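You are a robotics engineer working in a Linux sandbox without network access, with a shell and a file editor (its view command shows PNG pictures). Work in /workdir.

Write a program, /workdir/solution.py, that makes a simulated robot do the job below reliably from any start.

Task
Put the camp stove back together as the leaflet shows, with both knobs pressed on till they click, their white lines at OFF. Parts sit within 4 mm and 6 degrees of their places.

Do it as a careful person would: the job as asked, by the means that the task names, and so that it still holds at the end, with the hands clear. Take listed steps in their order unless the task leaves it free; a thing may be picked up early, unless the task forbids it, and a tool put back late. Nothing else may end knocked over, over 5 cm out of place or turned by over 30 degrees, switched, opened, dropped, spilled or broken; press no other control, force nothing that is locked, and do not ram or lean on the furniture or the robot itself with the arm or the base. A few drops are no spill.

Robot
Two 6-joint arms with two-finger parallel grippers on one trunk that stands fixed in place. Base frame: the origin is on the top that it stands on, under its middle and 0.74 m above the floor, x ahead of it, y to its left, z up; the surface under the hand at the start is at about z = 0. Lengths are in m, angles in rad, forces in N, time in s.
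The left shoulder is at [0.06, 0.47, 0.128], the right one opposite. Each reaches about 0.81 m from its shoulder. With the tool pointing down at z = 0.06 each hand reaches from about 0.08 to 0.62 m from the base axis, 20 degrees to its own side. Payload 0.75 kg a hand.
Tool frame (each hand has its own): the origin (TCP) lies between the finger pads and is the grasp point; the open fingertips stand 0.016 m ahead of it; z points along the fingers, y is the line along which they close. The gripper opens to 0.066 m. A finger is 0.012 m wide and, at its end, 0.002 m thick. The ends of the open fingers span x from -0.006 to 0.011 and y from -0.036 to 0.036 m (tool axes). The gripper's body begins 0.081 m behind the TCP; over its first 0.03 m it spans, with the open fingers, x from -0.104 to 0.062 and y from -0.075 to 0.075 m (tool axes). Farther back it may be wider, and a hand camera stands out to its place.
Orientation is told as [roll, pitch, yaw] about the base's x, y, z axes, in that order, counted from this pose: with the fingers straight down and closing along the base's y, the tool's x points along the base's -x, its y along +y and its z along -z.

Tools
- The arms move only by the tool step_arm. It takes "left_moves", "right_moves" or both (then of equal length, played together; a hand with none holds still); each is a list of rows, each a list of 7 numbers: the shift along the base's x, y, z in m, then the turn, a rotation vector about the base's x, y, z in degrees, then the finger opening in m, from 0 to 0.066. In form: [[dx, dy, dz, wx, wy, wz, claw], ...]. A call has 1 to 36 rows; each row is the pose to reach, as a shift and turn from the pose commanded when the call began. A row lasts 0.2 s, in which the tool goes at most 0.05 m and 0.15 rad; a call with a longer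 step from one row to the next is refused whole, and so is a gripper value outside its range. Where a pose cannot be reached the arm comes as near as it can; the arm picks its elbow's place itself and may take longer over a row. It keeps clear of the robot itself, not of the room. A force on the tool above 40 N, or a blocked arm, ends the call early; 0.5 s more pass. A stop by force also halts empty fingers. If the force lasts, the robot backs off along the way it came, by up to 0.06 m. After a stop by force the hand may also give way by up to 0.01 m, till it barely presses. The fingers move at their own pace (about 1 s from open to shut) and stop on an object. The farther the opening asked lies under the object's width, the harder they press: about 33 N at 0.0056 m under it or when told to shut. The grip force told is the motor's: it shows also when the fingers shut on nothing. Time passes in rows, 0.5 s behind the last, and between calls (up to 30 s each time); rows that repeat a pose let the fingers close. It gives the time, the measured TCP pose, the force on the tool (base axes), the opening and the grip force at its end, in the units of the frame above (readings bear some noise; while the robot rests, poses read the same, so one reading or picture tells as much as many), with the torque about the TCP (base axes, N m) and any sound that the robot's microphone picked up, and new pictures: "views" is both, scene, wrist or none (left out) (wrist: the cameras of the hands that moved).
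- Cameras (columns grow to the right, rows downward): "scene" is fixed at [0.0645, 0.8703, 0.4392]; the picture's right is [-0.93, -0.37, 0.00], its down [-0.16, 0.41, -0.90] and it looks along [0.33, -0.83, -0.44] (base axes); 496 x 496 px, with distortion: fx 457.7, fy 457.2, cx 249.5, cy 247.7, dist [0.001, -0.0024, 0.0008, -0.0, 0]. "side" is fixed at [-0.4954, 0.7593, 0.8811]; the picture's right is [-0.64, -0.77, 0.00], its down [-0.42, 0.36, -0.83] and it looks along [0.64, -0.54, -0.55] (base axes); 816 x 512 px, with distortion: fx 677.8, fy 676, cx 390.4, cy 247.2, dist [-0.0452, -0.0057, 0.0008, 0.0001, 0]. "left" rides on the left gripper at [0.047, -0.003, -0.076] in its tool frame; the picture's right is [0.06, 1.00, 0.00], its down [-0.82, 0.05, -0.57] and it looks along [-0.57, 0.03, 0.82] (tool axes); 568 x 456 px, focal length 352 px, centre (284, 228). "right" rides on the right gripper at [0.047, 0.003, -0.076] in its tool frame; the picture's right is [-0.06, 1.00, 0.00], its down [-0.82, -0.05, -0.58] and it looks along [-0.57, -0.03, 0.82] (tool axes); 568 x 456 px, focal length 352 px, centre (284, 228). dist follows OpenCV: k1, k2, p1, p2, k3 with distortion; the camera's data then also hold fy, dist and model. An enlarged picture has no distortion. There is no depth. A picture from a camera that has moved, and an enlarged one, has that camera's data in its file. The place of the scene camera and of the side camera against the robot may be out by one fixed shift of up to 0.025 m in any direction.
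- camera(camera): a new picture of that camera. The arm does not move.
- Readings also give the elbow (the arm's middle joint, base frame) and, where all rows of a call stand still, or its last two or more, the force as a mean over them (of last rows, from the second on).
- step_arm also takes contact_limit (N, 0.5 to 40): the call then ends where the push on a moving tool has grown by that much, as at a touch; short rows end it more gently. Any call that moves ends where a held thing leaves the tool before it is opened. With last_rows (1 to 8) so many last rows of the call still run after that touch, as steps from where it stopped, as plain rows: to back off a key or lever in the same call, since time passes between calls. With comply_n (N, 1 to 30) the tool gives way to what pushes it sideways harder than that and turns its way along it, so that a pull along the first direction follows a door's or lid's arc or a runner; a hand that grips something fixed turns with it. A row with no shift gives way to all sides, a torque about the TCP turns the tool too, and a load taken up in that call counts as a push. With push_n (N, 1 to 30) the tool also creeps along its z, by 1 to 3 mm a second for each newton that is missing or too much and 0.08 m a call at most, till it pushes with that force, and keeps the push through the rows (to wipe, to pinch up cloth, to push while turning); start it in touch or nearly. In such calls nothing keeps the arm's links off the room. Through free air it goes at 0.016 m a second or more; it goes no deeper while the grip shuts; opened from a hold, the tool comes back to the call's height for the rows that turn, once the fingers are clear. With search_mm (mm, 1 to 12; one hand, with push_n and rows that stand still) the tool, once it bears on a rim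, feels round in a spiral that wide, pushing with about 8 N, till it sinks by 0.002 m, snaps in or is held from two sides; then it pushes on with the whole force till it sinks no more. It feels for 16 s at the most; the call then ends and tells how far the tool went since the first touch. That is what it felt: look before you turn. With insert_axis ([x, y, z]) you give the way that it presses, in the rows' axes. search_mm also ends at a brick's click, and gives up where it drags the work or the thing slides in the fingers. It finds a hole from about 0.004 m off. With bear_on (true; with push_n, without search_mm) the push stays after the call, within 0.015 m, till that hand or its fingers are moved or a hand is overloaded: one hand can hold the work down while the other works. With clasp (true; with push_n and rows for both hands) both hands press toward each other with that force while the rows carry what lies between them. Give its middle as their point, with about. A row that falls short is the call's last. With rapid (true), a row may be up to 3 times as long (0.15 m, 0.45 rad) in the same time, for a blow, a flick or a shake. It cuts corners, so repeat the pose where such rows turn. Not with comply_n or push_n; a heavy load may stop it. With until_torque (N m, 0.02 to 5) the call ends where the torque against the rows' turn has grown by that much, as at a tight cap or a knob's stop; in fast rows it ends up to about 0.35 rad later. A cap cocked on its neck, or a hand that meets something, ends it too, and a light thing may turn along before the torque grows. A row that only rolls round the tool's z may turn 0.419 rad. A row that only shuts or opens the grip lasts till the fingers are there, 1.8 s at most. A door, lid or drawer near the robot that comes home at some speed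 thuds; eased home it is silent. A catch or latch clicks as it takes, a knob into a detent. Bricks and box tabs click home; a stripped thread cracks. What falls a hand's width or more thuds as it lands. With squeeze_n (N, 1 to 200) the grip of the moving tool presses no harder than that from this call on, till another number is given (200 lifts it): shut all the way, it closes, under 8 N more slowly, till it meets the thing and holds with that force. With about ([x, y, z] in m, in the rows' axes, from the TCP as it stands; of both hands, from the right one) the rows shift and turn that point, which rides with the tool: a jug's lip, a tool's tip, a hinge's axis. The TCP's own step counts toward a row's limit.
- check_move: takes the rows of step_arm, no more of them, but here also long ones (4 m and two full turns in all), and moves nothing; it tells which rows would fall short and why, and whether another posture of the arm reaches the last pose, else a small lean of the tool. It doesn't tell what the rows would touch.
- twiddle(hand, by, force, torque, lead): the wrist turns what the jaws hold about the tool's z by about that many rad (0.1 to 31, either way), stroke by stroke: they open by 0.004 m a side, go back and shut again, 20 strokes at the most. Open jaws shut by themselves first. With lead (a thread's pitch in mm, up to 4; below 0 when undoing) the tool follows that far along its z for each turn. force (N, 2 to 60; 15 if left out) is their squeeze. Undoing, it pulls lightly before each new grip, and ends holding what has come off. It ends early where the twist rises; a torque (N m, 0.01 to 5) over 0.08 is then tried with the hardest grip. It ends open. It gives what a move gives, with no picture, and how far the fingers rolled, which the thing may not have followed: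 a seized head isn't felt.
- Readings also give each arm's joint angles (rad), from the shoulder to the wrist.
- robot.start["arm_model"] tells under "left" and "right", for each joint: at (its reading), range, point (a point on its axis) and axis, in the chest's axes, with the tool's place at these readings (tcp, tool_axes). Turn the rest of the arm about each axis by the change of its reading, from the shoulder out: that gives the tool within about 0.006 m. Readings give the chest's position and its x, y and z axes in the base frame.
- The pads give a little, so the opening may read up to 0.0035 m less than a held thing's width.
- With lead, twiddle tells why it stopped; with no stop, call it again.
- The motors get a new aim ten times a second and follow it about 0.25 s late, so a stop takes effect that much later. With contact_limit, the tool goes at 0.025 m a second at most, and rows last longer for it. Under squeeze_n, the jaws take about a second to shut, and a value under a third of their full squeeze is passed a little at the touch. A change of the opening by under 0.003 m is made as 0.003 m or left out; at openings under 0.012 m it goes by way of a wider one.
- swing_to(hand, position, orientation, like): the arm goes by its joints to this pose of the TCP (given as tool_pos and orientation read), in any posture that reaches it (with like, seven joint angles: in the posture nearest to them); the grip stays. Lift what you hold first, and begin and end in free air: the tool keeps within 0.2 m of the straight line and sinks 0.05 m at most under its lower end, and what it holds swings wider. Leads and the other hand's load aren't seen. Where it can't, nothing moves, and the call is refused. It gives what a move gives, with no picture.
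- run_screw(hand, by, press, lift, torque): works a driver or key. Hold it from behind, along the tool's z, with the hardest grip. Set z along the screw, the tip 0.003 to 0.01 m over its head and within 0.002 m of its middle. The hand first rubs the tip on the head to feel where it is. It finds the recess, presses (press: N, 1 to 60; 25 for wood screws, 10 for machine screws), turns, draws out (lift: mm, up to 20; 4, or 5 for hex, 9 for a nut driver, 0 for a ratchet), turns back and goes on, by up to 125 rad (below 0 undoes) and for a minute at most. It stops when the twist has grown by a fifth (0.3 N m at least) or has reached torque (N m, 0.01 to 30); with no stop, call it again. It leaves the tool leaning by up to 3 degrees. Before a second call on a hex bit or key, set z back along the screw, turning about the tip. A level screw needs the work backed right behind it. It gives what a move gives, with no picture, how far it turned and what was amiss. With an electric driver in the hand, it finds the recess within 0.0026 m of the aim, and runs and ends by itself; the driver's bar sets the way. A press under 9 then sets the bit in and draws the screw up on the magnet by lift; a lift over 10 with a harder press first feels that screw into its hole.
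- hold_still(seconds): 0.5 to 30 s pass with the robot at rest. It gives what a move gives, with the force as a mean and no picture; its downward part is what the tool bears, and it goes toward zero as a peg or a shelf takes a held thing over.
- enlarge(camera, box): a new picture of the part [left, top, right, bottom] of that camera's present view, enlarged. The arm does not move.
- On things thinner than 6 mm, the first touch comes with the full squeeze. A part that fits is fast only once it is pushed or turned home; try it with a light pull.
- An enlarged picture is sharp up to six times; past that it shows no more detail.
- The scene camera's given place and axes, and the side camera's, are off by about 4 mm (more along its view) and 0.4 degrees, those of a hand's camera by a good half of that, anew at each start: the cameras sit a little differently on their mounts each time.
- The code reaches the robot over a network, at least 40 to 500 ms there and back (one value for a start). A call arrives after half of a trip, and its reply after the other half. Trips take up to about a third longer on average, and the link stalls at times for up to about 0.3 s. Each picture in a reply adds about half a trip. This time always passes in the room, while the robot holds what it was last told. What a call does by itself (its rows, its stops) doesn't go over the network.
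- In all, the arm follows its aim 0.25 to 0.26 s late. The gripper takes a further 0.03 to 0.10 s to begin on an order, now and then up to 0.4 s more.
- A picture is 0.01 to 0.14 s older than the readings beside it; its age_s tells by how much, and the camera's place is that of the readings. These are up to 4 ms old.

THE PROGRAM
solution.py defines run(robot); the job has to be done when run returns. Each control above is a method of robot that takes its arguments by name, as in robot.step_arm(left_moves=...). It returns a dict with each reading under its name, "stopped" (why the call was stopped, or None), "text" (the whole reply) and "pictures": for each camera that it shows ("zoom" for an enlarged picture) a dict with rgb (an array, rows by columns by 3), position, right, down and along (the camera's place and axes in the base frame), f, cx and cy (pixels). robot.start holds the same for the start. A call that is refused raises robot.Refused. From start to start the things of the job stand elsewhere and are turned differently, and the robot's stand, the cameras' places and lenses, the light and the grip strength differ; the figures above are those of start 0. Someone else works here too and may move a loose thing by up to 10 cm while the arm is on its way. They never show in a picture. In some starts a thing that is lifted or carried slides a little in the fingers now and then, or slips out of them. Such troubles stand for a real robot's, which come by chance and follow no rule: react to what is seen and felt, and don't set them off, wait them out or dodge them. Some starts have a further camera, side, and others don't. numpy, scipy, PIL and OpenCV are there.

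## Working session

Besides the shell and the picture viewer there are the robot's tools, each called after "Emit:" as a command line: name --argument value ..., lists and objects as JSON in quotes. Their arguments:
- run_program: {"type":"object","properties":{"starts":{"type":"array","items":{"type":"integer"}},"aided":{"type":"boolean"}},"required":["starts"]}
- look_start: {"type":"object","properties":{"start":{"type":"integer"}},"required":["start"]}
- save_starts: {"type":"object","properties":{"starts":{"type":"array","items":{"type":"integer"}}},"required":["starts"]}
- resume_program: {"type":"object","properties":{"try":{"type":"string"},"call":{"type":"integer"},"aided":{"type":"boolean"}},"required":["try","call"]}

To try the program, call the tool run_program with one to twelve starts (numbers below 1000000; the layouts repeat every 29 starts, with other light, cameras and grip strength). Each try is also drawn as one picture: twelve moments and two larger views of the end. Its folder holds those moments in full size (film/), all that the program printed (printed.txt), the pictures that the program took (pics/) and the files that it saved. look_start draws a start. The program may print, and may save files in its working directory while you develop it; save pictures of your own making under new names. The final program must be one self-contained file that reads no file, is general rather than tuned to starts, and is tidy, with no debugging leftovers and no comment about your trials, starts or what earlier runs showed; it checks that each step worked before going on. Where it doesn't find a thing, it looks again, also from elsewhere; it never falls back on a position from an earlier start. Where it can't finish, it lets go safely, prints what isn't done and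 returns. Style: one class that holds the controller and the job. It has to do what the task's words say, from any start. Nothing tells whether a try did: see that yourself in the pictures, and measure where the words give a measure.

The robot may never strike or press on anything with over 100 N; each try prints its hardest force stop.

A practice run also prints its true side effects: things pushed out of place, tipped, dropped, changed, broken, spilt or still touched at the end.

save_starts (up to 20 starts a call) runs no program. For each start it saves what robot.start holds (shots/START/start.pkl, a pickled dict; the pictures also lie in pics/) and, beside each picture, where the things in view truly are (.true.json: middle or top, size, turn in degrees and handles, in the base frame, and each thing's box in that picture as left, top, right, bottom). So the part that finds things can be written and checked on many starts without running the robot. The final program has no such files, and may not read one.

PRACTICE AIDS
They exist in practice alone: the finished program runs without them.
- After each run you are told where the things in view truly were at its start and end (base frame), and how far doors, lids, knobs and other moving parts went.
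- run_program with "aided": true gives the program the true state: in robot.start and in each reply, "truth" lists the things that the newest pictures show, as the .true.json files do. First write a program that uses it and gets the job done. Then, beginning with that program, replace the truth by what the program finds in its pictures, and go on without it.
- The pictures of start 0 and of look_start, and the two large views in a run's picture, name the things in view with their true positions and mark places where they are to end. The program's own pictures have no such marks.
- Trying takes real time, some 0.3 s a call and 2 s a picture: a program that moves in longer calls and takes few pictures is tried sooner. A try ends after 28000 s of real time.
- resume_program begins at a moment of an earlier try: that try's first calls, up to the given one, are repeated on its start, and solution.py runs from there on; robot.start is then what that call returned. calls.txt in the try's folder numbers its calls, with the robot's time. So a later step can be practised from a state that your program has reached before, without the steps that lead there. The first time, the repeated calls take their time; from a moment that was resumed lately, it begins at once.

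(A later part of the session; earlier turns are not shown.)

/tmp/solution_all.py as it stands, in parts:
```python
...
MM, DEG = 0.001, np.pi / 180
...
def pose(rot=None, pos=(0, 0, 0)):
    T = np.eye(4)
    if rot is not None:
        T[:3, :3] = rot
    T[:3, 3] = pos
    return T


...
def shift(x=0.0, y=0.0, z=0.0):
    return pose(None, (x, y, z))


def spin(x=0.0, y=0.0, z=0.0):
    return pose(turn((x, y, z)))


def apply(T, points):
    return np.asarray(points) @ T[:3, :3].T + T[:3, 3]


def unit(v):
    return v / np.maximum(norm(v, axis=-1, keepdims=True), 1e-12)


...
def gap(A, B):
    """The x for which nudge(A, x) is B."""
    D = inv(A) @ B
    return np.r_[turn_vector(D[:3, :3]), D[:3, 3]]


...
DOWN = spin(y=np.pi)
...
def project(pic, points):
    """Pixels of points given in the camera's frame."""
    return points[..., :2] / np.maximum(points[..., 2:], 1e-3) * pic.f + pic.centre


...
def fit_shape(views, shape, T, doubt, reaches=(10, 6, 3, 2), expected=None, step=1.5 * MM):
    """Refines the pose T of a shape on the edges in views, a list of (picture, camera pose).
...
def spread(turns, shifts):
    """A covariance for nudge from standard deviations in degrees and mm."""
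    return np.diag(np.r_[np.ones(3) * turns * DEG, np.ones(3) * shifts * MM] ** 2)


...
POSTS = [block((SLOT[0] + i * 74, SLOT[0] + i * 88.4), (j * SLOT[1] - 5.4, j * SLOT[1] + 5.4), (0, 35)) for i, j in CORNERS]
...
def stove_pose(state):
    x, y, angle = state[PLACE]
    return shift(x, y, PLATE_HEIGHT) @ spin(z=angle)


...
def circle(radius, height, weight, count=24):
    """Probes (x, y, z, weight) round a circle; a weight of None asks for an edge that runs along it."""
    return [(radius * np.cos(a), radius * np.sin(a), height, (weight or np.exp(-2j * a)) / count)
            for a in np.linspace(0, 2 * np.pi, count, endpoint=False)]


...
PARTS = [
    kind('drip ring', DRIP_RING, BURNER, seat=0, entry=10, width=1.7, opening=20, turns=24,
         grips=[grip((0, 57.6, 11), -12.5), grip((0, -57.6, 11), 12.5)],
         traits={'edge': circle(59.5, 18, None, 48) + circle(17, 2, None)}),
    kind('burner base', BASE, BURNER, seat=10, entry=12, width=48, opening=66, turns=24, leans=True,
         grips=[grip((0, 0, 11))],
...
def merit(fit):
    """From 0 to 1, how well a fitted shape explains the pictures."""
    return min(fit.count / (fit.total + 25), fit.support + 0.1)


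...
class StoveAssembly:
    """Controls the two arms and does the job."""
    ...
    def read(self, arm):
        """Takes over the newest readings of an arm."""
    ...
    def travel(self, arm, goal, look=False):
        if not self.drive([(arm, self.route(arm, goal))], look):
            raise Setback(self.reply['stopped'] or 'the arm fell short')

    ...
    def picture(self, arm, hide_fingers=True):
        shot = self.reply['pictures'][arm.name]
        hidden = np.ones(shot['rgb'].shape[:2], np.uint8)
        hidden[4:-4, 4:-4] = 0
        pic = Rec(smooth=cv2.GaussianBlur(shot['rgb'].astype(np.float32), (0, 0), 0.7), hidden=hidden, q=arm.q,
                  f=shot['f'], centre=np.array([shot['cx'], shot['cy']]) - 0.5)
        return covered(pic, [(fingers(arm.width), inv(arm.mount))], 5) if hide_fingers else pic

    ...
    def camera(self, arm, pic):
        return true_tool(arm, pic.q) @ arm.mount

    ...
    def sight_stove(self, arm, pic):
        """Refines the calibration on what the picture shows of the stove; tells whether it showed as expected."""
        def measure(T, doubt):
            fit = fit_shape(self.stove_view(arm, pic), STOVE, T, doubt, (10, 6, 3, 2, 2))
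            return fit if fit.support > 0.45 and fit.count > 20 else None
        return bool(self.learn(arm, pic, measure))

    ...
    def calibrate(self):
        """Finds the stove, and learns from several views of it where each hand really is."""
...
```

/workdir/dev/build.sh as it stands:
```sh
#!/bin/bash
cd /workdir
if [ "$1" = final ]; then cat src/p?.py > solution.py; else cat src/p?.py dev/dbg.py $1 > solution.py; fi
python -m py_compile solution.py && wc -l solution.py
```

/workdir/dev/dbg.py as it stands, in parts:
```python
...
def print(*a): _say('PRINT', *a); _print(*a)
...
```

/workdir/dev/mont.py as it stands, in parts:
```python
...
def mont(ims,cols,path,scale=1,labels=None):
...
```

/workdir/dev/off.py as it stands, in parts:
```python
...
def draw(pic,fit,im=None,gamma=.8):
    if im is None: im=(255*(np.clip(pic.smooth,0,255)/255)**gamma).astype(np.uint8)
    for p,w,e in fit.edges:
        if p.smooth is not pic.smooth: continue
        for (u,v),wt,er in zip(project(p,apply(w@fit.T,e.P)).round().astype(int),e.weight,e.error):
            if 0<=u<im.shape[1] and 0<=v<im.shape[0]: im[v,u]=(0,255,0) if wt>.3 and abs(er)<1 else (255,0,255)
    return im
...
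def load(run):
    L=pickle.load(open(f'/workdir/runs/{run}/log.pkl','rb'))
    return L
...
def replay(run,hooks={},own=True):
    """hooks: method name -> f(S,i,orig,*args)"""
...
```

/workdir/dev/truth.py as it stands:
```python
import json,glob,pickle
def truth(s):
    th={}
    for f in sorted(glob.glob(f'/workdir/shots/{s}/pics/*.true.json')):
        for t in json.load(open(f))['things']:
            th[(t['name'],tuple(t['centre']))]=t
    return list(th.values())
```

```bash
cd /workdir && grep -n "shield" runs/009_start*/printed.txt | cut -c1-150 | head -40; cat dev/mont.py; sed -n '/plan left wind/,$p' runs/009_start0/printed.txt | cut -c1-200 | head -50
```

```text
runs/009_start0/printed.txt:20:#8 t18 search left wind shield [590.5 312.3   5.2] tilt 0 head 89
runs/009_start0/printed.txt:27:#8 t18 search right wind shield [ 607.6 -415.     5.2] tilt 1 head 87
runs/009_start0/printed.txt:157:#246 t338 plan left wind shield lean 10 pick -91 place 0
runs/009_start0/printed.txt:158:#247 t341 refit wind shield True m0.51 [590.1 316.8   7. ] tilt 1 head 90
runs/009_start0/printed.txt:159:#247 t341 plan left wind shield lean 10 pick -90 place 0
runs/009_start0/printed.txt:160:#248 t342 refit wind shield True m0.44 [590.1 316.8   7.2] tilt 1 head 90
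runs/009_start0/printed.txt:168:#266 t368 plan right wind shield lean 10 pick 87 place 0
runs/009_start0/printed.txt:169:#267 t371 refit wind shield False m0.28 [ 607.6 -415.     5.2] tilt 1 head 87
runs/009_start0/printed.txt:170:right wind shield it is not where it was
runs/009_start2/printed.txt:20:#8 t19 search left wind shield [604.9 313.8   8. ] tilt 0 head 89
runs/009_start2/printed.txt:27:#8 t19 search right wind shield [ 594.5 -401.6    3.7] tilt 0 head 90
runs/009_start2/printed.txt:158:#243 t338 plan left wind shield lean 20 pick -91 place 0
runs/009_start2/printed.txt:159:#244 t340 refit wind shield True m0.49 [606.1 322.    7.8] tilt 1 head 90
runs/009_start2/printed.txt:160:#244 t340 plan left wind shield lean 20 pick -90 place 0
runs/009_start2/printed.txt:161:#245 t342 refit wind shield True m0.72 [606.1 322.9   7.3] tilt 1 head 90
runs/009_start2/printed.txt:165:left wind shield the arm fell short
runs/009_start2/printed.txt:167:#260 t360 plan right wind shield lean 10 pick 90 place 0
runs/009_start2/printed.txt:168:#261 t364 refit wind shield False m0.32 [ 594.5 -401.6    3.7] tilt 0 head 90
runs/009_start2/printed.txt:169:right wind shield it is not where it was
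runs/009_start4/printed.txt:20:#8 t20 search left wind shield [615.7 416.1   6.4] tilt 0 head 98
runs/009_start4/printed.txt:27:#8 t20 search right wind shield [ 609.5 -367.9    4.4] tilt 1 head 88
runs/009_start4/printed.txt:309:#230 t356 plan left wind shield lean 20 pick -82 place 0
runs/009_start4/printed.txt:311:#231 t359 refit wind shield False m0.36 [615.7 416.1   6.4] tilt 0 head 98
runs/009_start4/printed.txt:312:left wind shield it is not where it was
runs/009_start4/printed.txt:316:#234 t364 plan right wind shield lean 20 pick 88 place 0
runs/009_start4/printed.txt:318:#235 t368 refit wind shield False m0.33 [ 609.5 -367.9    4.4] tilt 1 head 88
runs/009_start4/printed.txt:319:right wind shield it is not where it was
runs/009_start7/printed.txt:21:#8 t22 search left wind shield [574.3 327.    6.5] tilt 1 head 92
runs/009_start7/printed.txt:28:#8 t22 search right wind shield [ 549.3 -451.6    0.5] tilt 1 head 92
runs/009_start7/printed.txt:153:#237 t406 plan left wind shield lean 0 pick -88 place 0
runs/009_start7/printed.txt:154:#238 t409 refit wind shield False m0.32 [574.3 327.    6.5] tilt 1 head 92
runs/009_start7/printed.txt:155:left wind shield it is not where it was
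runs/009_start7/printed.txt:156:#241 t415 plan right wind shield lean 0 pick -88 place 0
runs/009_start7/printed.txt:157:#242 t421 refit wind shield True m0.74 [ 548.3 -451.9    4.4] tilt 1 head 93
runs/009_start7/printed.txt:158:#242 t421 plan right wind shield lean 0 pick -87 place 0
runs/009_start7/printed.txt:159:#243 t422 refit wind shield True m0.52 [ 549.6 -451.9    3. ] tilt 1 head 92
import cv2,numpy as np,pickle,sys
def mont(ims,cols,path,scale=1,labels=None):
    out=[]
    h=max(i.shape[0] for i in ims); w=max(i.shape[1] for i in ims)
    for k,i in enumerate(ims):
        c=np.zeros((h,w,3),np.uint8); c[:i.shape[0],:i.shape[1]]=i if i.ndim==3 else i[...,None]
        c=cv2.resize(c,None,fx=scale,fy=scale,interpolation=cv2.INTER_AREA if scale<1 else cv2.INTER_CUBIC)
        if labels is not None: cv2.putText(c,str(labels[k]),(4,16),0,.5,(255,0,255),2 if scale>=1 else 1)
        out.append(c)
    while len(out)%cols: out.append(np.zeros_like(out[0]))
    cv2.imwrite(path,np.vstack([np.hstack(out[i:i+cols]) for i in range(0,len(out),cols)])[...,::-1])
#246 t338 plan left wind shield lean 10 pick -91 place 0
#247 t341 refit wind shield True m0.51 [590.1 316.8   7. ] tilt 1 head 90
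#247 t341 plan left wind shield lean 10 pick -90 place 0
#248 t342 refit wind shield True m0.44 [590.1 316.8   7.2] tilt 1 head 90
#251 t345 settle [-0.4 -0.2  2.4]
#253 t347 settle [ 0.4 -0.1 -0.3]
#256 t355 measure_held True m0.88 w2.3 rot[-0.6 16.5  0.3] pos[-14.3  -0.9 -89.6]
#257 t356 measure_held True m0.89 w2.3 rot[-0.7 10.6  0.3] pos[-10.6  -1.2 -97. ]
#261 t360 settle [-0.9  0.   1.6]
#262 seated rot[-1.  -1.4  0.5] pos[ 6.2  1.1 11. ]
#265 placed rot[-0.2  0.6  0.8] pos[0.2 2.5 0.9] 0.77
#266 t368 plan right wind shield lean 10 pick 87 place 0
#267 t371 refit wind shield False m0.28 [ 607.6 -415.     5.2] tilt 1 head 87
right wind shield it is not where it was
```

```bash
cd /workdir && cat > dev/pics.py <<'E'
import sys,pickle,cv2,numpy as np
sys.path.insert(0,'/workdir/dev')
from mont import mont
run,A,B=sys.argv[1],int(sys.argv[2]),int(sys.argv[3]); scale=float(sys.argv[4]) if len(sys.argv)>4 else .8
L=pickle.load(open(f'/workdir/runs/{run}/log.pkl','rb')); ims=[];lab=[]
for i in range(A,min(B+1,len(L))):
    for c,p in L[i][2].get('pictures',{}).items():
        ims.append((255*(cv2.imdecode(p['rgb'],1)/255)**.7).astype(np.uint8)); lab.append(f'{i} {c}')
mont(ims,min(len(ims),int(1750/(568*scale))),'/tmp/a.png',scale,lab)
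E
python dev/pics.py 009_start0 246 267 1
```

```text
(no output)
```

View /tmp/a.png

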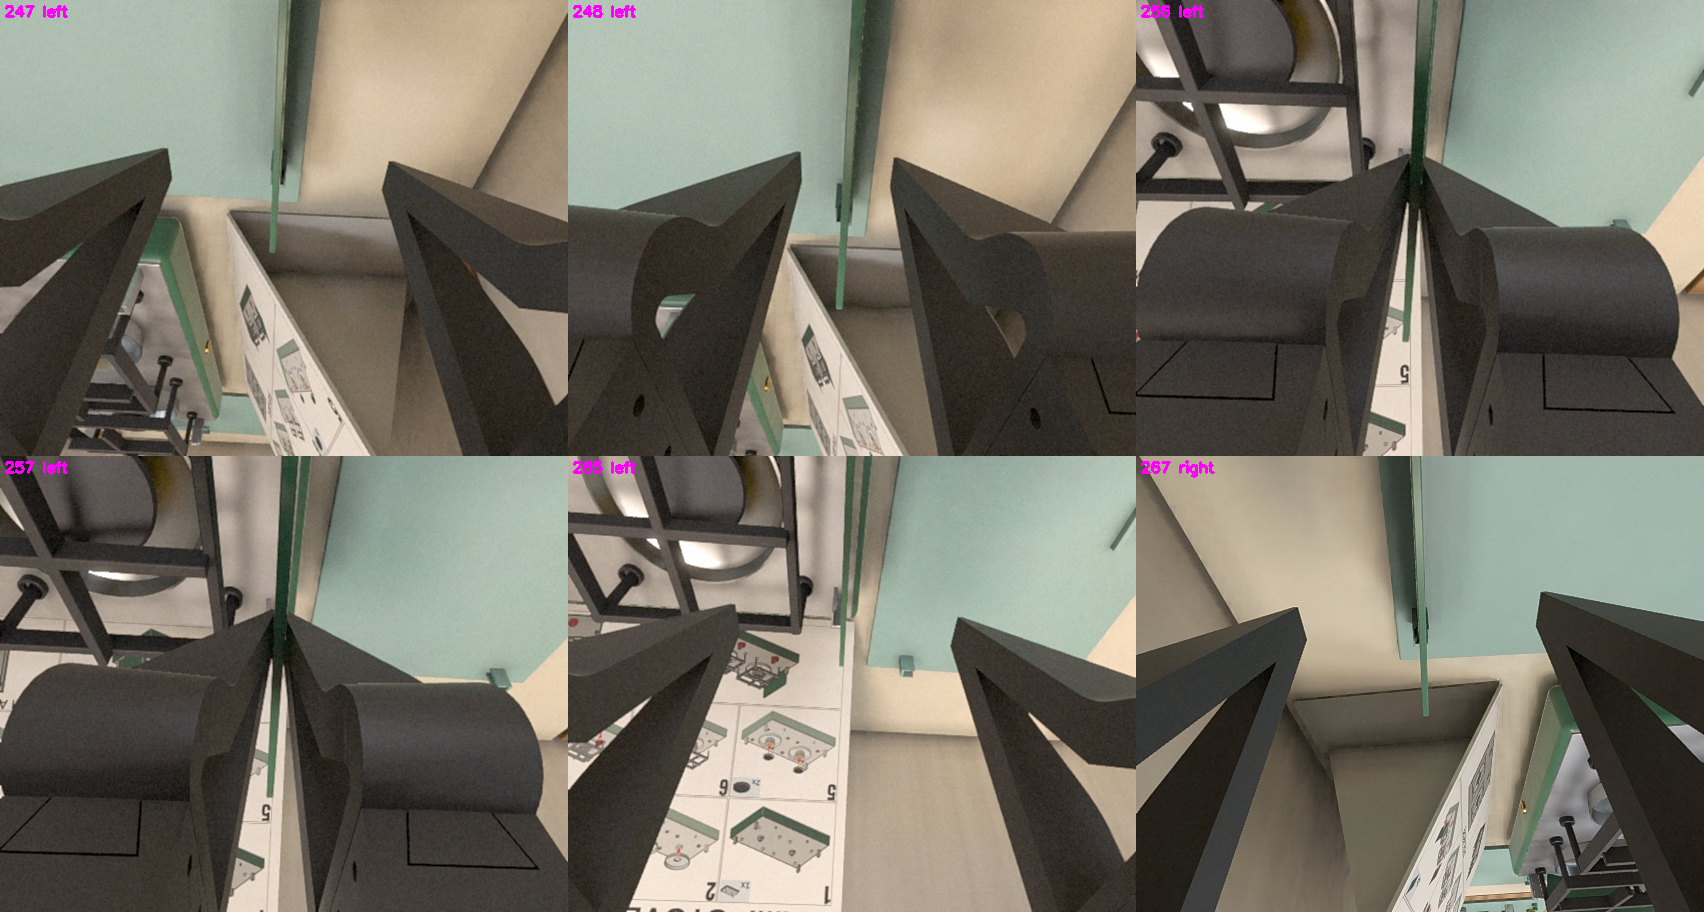

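```bash
cd /workdir && cat > dev/t/exp4.py <<'E'
def _job(robot):
    S = StoveAssembly(robot); res = []
    S.calibrate(); arm = S.arms[0]
    st = stove_pose(arm.state)
    def look(point, yaw, lean, dist, zoom=70):
        cam_dir = spin(z=yaw * DEG) @ DOWN @ spin(y=lean * DEG)
        C = cam_dir @ arm.mount
        d = unit(C[:3, 2] - 0.42 * C[:3, 1])
        T = shift(*(apply(st, np.array(point) * MM) - dist * d - C[:3, 3])) @ cam_dir
        S.travel(arm, T, look=True); pic = S.picture(arm); S.sight_stove(arm, pic)
        u, v = project(pic, apply(inv(S.camera(arm, pic)) @ stove_pose(arm.state), np.array(point) * MM))
        r = robot.enlarge(camera='left', box=[int(u - zoom), int(max(v - zoom, 0)), int(u + zoom), int(max(v - zoom, 0) + 2 * zoom)])
        res.append((point, inv(stove_pose(arm.state)) @ S.camera(arm, pic), r['pictures']['zoom'], S.reply['pictures']['left']))
    look((16.7 + 81, 193.7, 28), 0, 0, 0.15)
    look((16.7 + 81, 193.7, 28), 0, -20, 0.15)
    look((16.7 + 81, 193.7, 28), -45, -20, 0.15)
    look((16.7 - 81, 193.7, 28), -90, 0, 0.15)
    look((16.7 - 81, 193.7, 28), -150, -10, 0.15)
    look((-98, 98, 8), -60, -10, 0.15)
    _pk.dump(res, open('res.pkl', 'wb'))
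E
dev/build.sh dev/t/exp4.py
```

```text
1207 solution.py
```

Emit:
run_program --starts '[20]'

```text
start 20: the program ran to its end; ended at 36 s after 15 calls; force stops 0; side effects: none; picture: runs/015_start20/film.png
truly, at the start (base frame, m): steel drip ring middle [0.202, 0.315, 0.017], turned 106.0 degrees; grey burner base middle [0.215, 0.491, 0.018], turned 13.0 degrees; brass flame ring middle [0.299, 0.466, 0.019], turned -90.0 degrees; black burner disc middle [0.379, 0.466, 0.018], turned -90.0 degrees; black pan support middle [0.434, 0.336, 0.042], turned -90.0 degrees; green wind shield middle [0.546, 0.376, 0.056], turned 0.0 degrees; steel drip ring middle [0.282, -0.299, 0.017], turned -94.0 degrees; grey burner base middle [0.091, -0.196, 0.01], turned 179.0 degrees; brass flame ring middle [0.253, -0.445, 0.017], turned 55.0 degrees; black burner disc middle [0.388, -0.442, 0.018], turned -94.0 degrees; black pan support middle [0.451, -0.316, 0.042], turned -94.0 degrees; green wind shield middle [0.56, -0.363, 0.056], turned -4.0 degrees; red gas knob middle [0.459, 0.466, 0.021], turned -90.0 degrees; red gas knob middle [0.459, -0.477, 0.021], turned 16.0 degrees; green camp stove middle [0.324, 0.011, 0.048], turned -90.0 degrees; left stove parts board middle [0.374, 0.376, 0.017], turned -90.0 degrees
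truly, at the end (base frame, m): steel drip ring middle [0.202, 0.315, 0.017], turned 106.0 degrees; grey burner base middle [0.215, 0.491, 0.018], turned 13.0 degrees; brass flame ring middle [0.299, 0.466, 0.019], turned -90.0 degrees; black burner disc middle [0.379, 0.466, 0.018], turned -90.0 degrees; black pan support middle [0.434, 0.336, 0.042], turned -90.0 degrees; green wind shield middle [0.546, 0.376, 0.056], turned 0.0 degrees; steel drip ring middle [0.282, -0.299, 0.017], turned -94.0 degrees; grey burner base middle [0.091, -0.196, 0.01], turned 179.0 degrees; brass flame ring middle [0.253, -0.445, 0.017], turned 55.0 degrees; black burner disc middle [0.388, -0.442, 0.018], turned -94.0 degrees; black pan support middle [0.451, -0.316, 0.042], turned -94.0 degrees; green wind shield middle [0.56, -0.363, 0.056], turned -4.0 degrees; red gas knob middle [0.459, 0.466, 0.021], turned -90.0 degrees; red gas knob middle [0.459, -0.477, 0.021], turned 16.0 degrees; green camp stove middle [0.324, 0.011, 0.048], turned -90.0 degrees; right stove parts board middle [0.389, -0.352, 0.017], turned -94.0 degrees
```

```bash
cd /workdir && cat runs/015_start20/trace.txt; cat > dev/t/post.py <<'E'
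exec(open('/workdir/dev/off.py').read())
res=pickle.load(open('runs/015_start20/res.pkl','rb')); ims=[]
for point,cam,z,full in res:
    print(z['rgb'].shape,z['f'],z['cx'],z['cy'],np.round(z['along'],3),np.round(full['along'],3))
    Rf=np.c_[full['right'],full['down'],full['along']]; Rz=np.c_[z['right'],z['down'],z['along']]
    C=cam@pose(Rf.T@Rz); im=(255*(z['rgb']/255)**.7).astype(np.uint8).copy()
    pic=Rec(f=z['f'],centre=np.array([z['cx'],z['cy']])-.5)
    for s in POSTS:
        for a,b in s.creases:
            u=project(pic,apply(inv(C),np.array([a,b])))
            if abs(u).max()<3000: 
                for p in u: cv2.circle(im,tuple(p.round().astype(int).tolist()),2,(255,0,0),-1)
    ims.append(im)
mont(ims,3,'/tmp/a.png',560/ims[0].shape[0])
E
python dev/t/post.py
```

```text
#0 t0 find_stove left False [370.   0.   0.]
#0 t0 find_stove right True [339.9   2.3  -7.8]
#1 t3 find_stove left True [327.3  14.4 -13.6]
#1 t3 find_stove right True [342.    2.1 -21.2]
#2 t7 find_stove left True [330.9  15.4   9. ]
#2 t7 find_stove right True [343.3   4.3 -19.3]
#3 t10 find_stove left True [332.7  16.8  16.4]
#3 t10 find_stove right True [340.    7.5 -13.3]
   #5 enlarge None {'3.26 times; it has an f, cx and cy of its own': ''}
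   #7 enlarge None {'3.26 times; it has an f, cx and cy of its own': ''}
   #9 enlarge None {'3.26 times; it has an f, cx and cy of its own': ''}
   #11 enlarge None {'3.26 times; it has an f, cx and cy of its own': ''}
   #13 enlarge None {'3.26 times; it has an f, cx and cy of its own': ''}
   #15 enlarge None {'3.26 times; it has an f, cx and cy of its own': ''}
(456, 568, 3) 1147.4 287.3 700.3 [ 0.56 -0.   -0.83] [ 0.56 -0.   -0.83]
(456, 568, 3) 1147.4 300.3 713.3 [ 0.81  0.01 -0.59] [ 0.81  0.01 -0.59]
(456, 568, 3) 1147.4 264.5 706.8 [ 0.58 -0.59 -0.56] [ 0.58 -0.59 -0.56]
(456, 568, 3) 1147.4 290.5 719.8 [-0.01 -0.6  -0.8 ] [-0.01 -0.6  -0.8 ]
(456, 568, 3) 1147.4 251.4 732.9 [-0.64 -0.4  -0.66] [-0.64 -0.4  -0.66]
(456, 568, 3) 1147.4 316.6 713.3 [ 0.36 -0.59 -0.72] [ 0.36 -0.59 -0.72]
```

View /tmp/a.png

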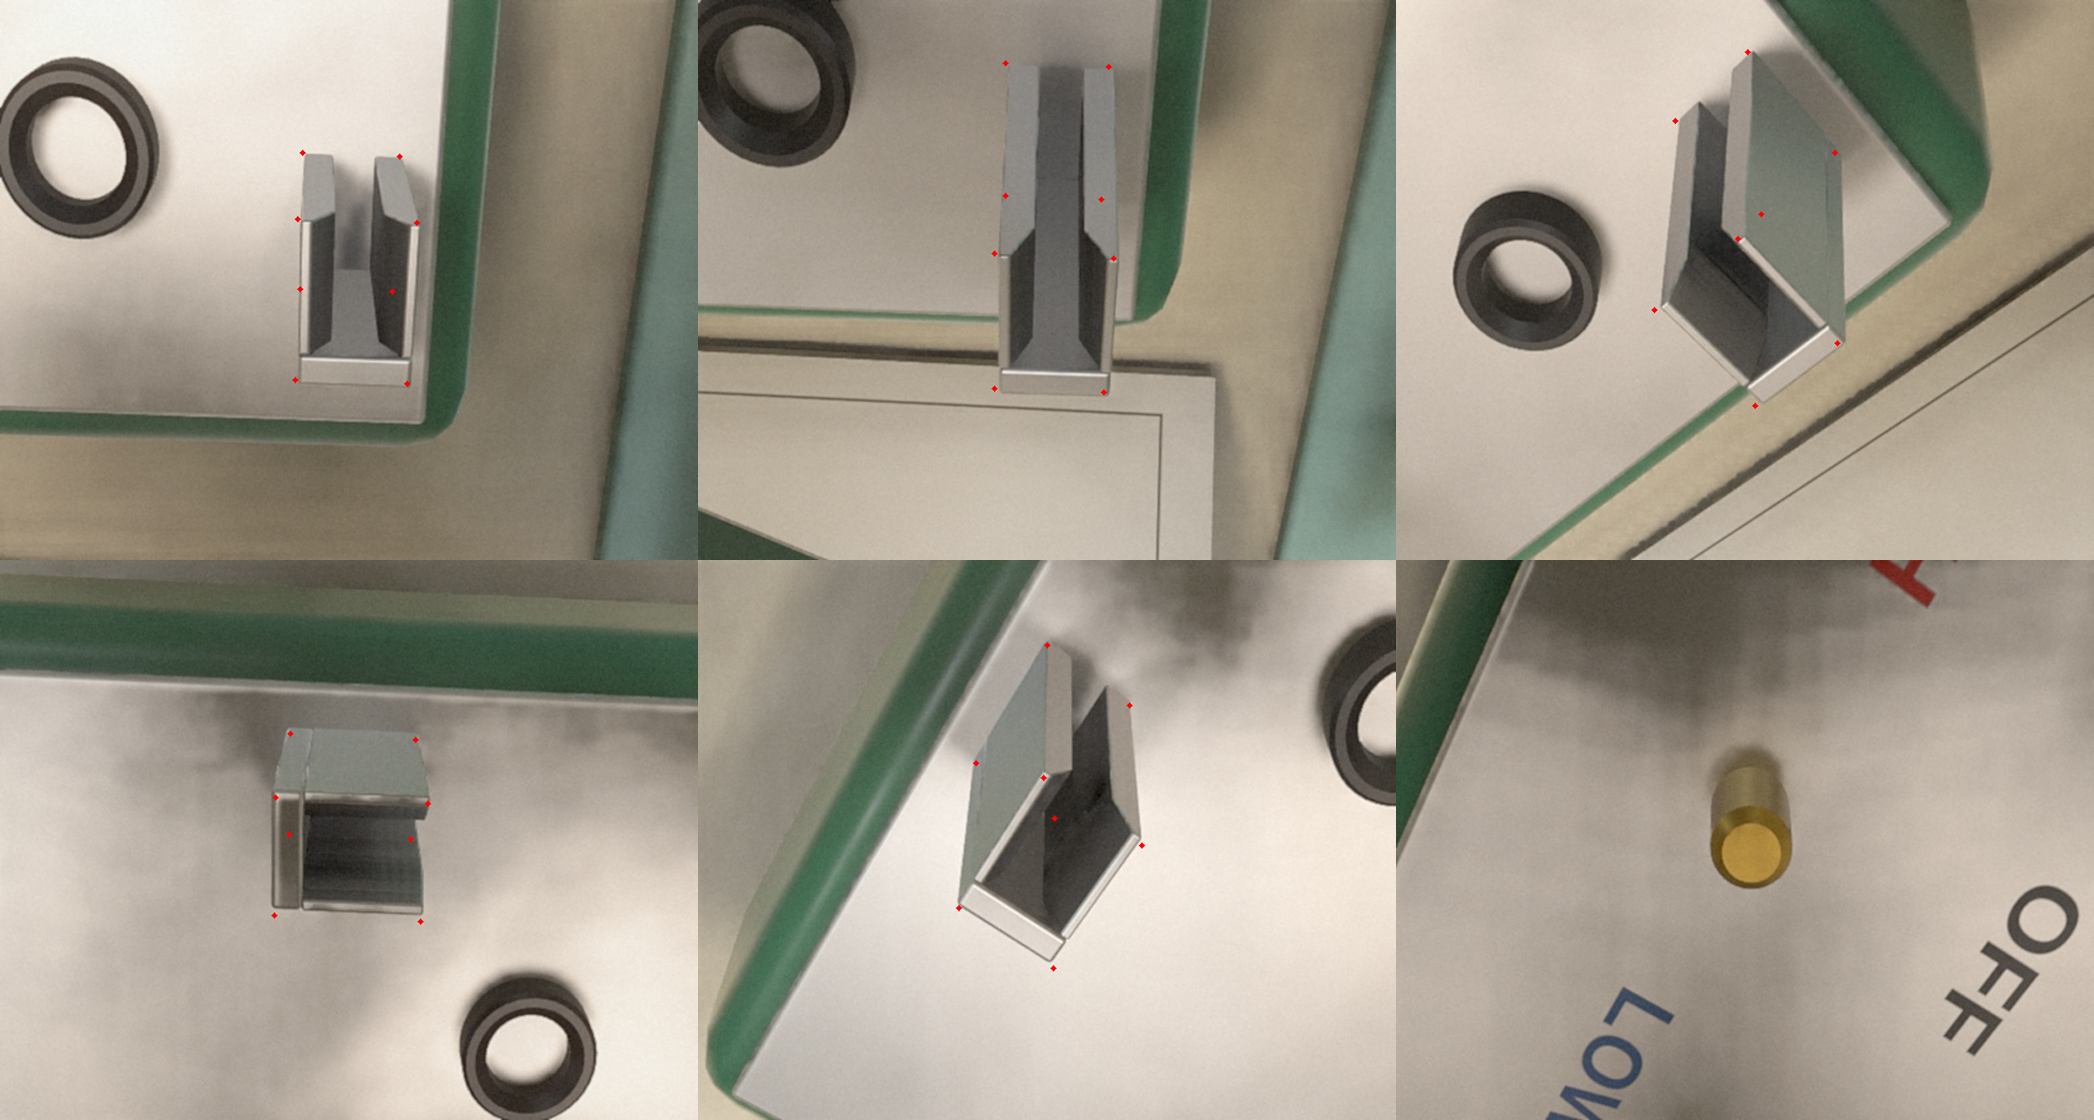

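```bash
cd /workdir && cat > dev/t/held.py <<'E'
exec(open('/workdir/dev/off.py').read())
data=[]
def mh(S,i,f,arm,pic):
    T0=arm.held.T.copy(); r=f(); data.append(dict(run=run,i=i,kind='held',part=arm.held.part.name,T0=T0,T=arm.held.T.copy(),pic=vars(pic),cam=arm.mount.copy(),w=arm.width)); return r
def rf(S,i,f,arm,item,pic):
    T0=item.T.copy(); r=f(); data.append(dict(run=run,i=i,kind='loose',part=item.part.name,T0=T0,T=item.T.copy(),pic=vars(pic),cam=S.camera(arm,pic),ok=r)); return r
for run in ('009_start0','009_start2','009_start7'):
    replay(run,{'measure_held':mh,'refit':rf})
for d in data: d['pic']={**d['pic'],'smooth':d['pic']['smooth'].astype(np.float16)}
pickle.dump(data,open('/tmp/held.pkl','wb')); print(len(data))
E
time python dev/t/held.py; cat > dev/t/held2.py <<'E'
exec(open('/workdir/dev/off.py').read())
data=pickle.load(open('/tmp/held.pkl','rb')); P={p.name:p for p in PARTS}; ims=[];lab=[]
name,kind_=sys.argv[1],sys.argv[2]
for d in [d for d in data if d['part']==name and d['kind']==kind_][::int(sys.argv[3])]:
    pic=Rec(**{**d['pic'],'smooth':d['pic']['smooth'].astype(np.float32)})
    fit=fit_shape([(pic,d['cam'])],P[name].shape,d['T'],spread(4,4),(16,10,5,3,2),d['T0'],step=1*MM)
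    ims.append(draw(pic,fit)[:int(sys.argv[4]) if len(sys.argv)>4 else 456]); lab.append('%s %d m%.2f'%(d['run'][-6:],d['i'],merit(fit))); print(lab[-1],gap(d['T0'],fit.T)/np.r_[[DEG]*3,[MM]*3])
mont(ims,3,'/tmp/a.png',1.15,lab)
E
python dev/t/held2.py 'drip ring' held 2 300
```

```text
143
start0 19 m0.22 [ -1.42 -11.4    0.01   3.37  -0.02   3.21]
start0 41 m0.32 [-5.6   0.76 -0.17  2.27 -2.16 -3.01]
start2 18 m0.12 [ 5.36 -0.12  0.09  2.74  1.96 -1.73]
start2 43 m0.71 [-12.7    1.4   -0.    -2.49   0.44  12.08]
start7 21 m0.24 [ 5.56  5.65  0.01  4.78 -0.74  0.07]
start7 37 m0.55 [-11.71   0.22  -0.09   2.83  -0.88  10.7 ]
real	0m37.161s
user	0m37.095s
sys	0m0.928s
```

View /tmp/a.png

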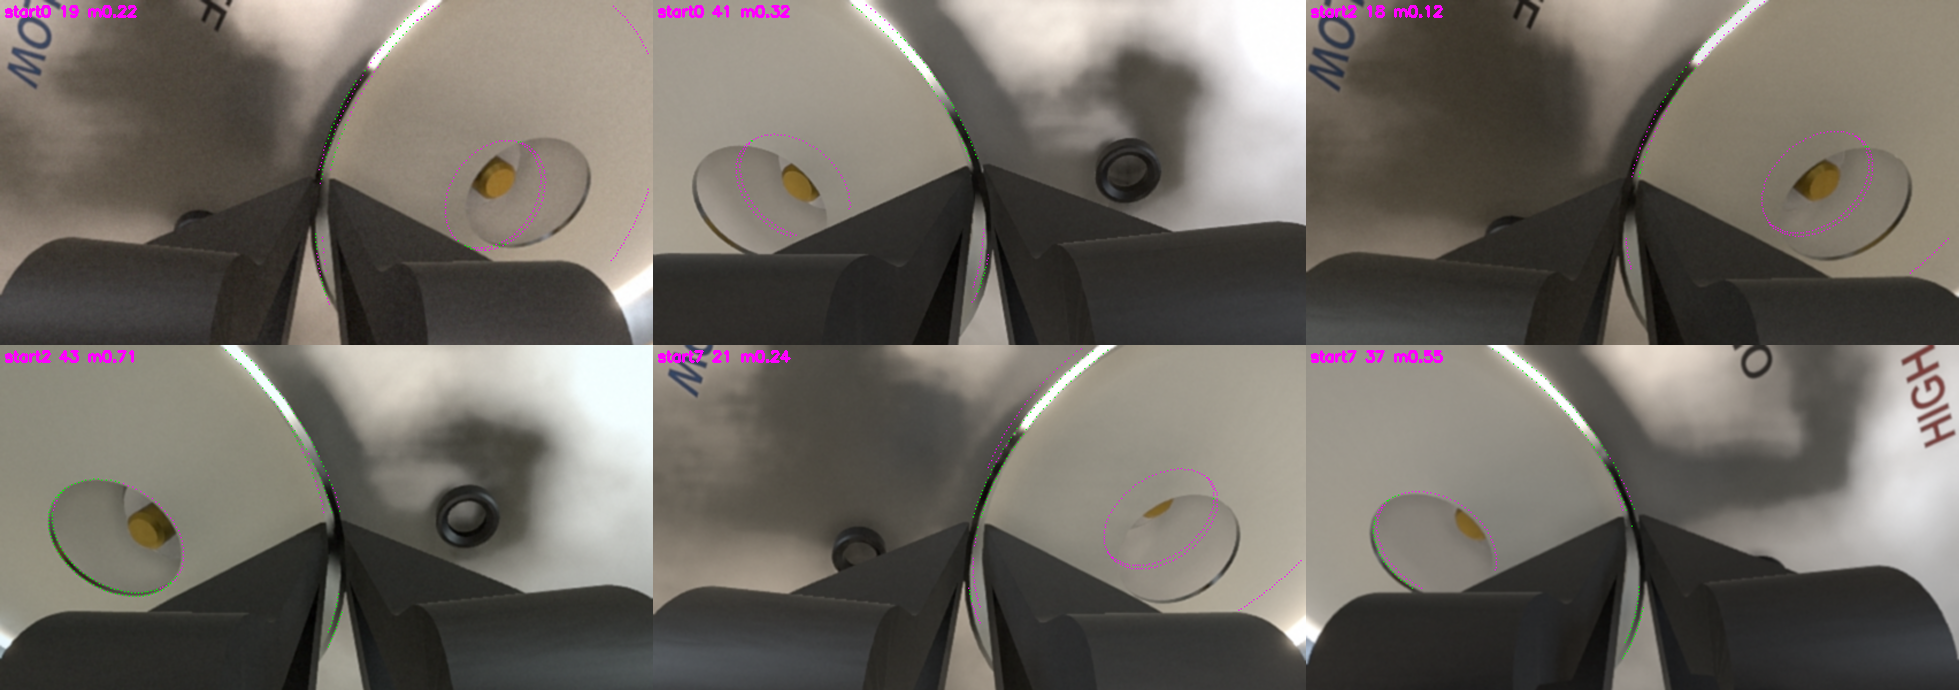

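```bash
cd /workdir && cat > dev/t/held3.py <<'E'
exec(open('/workdir/dev/off.py').read())
data=pickle.load(open('/tmp/held.pkl','rb')); P={p.name:p for p in PARTS}; ims=[];lab=[]
for name in sys.argv[2].split(','):
  D=[d for d in data if d['part']==name and d['kind']==sys.argv[1]]
  for k,d in enumerate(D[::2]):
    pic=Rec(**{**d['pic'],'smooth':d['pic']['smooth'].astype(np.float32)})
    fit=fit_shape([(pic,d['cam'])],P[name].shape,d['T'],spread(4,4),(16,10,5,3,2),d['T0'],step=1*MM)
    l='%s %d m%.2f'%(d['run'][-6:],d['i'],merit(fit)); print(name,l,gap(d['T0'],fit.T)/np.r_[[DEG]*3,[MM]*3], 'y %.1f'%(fit.T[1,3]*1000))
    if k<3: ims.append(draw(pic,fit)[:250,124:444]); lab.append(l)
mont(ims,3,'/tmp/a.png',1.8,lab)
E
python dev/t/held3.py held 'burner base,flame ring,burner disc,knob'
```

```text
burner base start0 71 m0.67 [ 1.58  1.61  0.01 -0.19  1.45  0.04] y -0.0
burner base start2 65 m0.63 [ 0.25  0.   -0.02 -0.36 -0.7   0.51] y -0.1
burner base start2 89 m0.66 [ 1.01  1.47 -0.04  0.52 -1.71  0.27] y 0.1
burner base start7 60 m0.60 [ 0.39  1.44 -0.08  0.2  -0.48 -0.32] y 0.1
flame ring start0 95 m0.72 [-0.25  0.24  0.    0.83  1.1   0.44] y -0.1
flame ring start2 110 m0.74 [ 0.12  0.2  -0.    0.36  1.27 -0.4 ] y -0.1
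flame ring start2 130 m0.80 [ 0.14  0.21  0.   -0.16 -0.46 -0.08] y 0.0
flame ring start7 85 m0.84 [ 0.05  0.34 -0.01  1.39 -0.01 -0.98] y 0.3
flame ring start7 109 m0.73 [ 0.35  0.37  0.    1.32 -0.72  0.21] y 0.0
burner disc start0 122 m0.65 [-0.17  0.07 -0.   -0.02  2.85 -0.18] y -0.0
burner disc start0 146 m0.75 [ 0.13 -0.12  0.   -0.69  3.45 -0.09] y -0.2
burner disc start2 148 m0.65 [-0.06 -0.04 -0.    0.39 -0.15 -0.18] y 0.0
burner disc start2 167 m0.62 [ 0.06  0.44  0.    0.1  -2.25  0.1 ] y 0.0
burner disc start7 131 m0.49 [ 3.77  0.39 -0.02 -1.06 -1.47  3.29] y 1.4
burner disc start7 155 m0.65 [ 0.06 -0.23  0.    1.26 -1.06  0.42] y -0.0
knob start0 213 m0.69 [ 0.76  0.74  0.45  0.69  1.06 -0.84] y 0.1
knob start0 235 m0.59 [ 0.02 -0.92  0.04 -2.57  2.12 -0.08] y -0.1
knob start2 233 m0.66 [-0.36  3.47 -0.41 -0.42 -1.24 -0.97] y -0.2
knob start7 226 m0.58 [0.31 2.52 0.17 0.17 0.06 0.29] y -0.1
```

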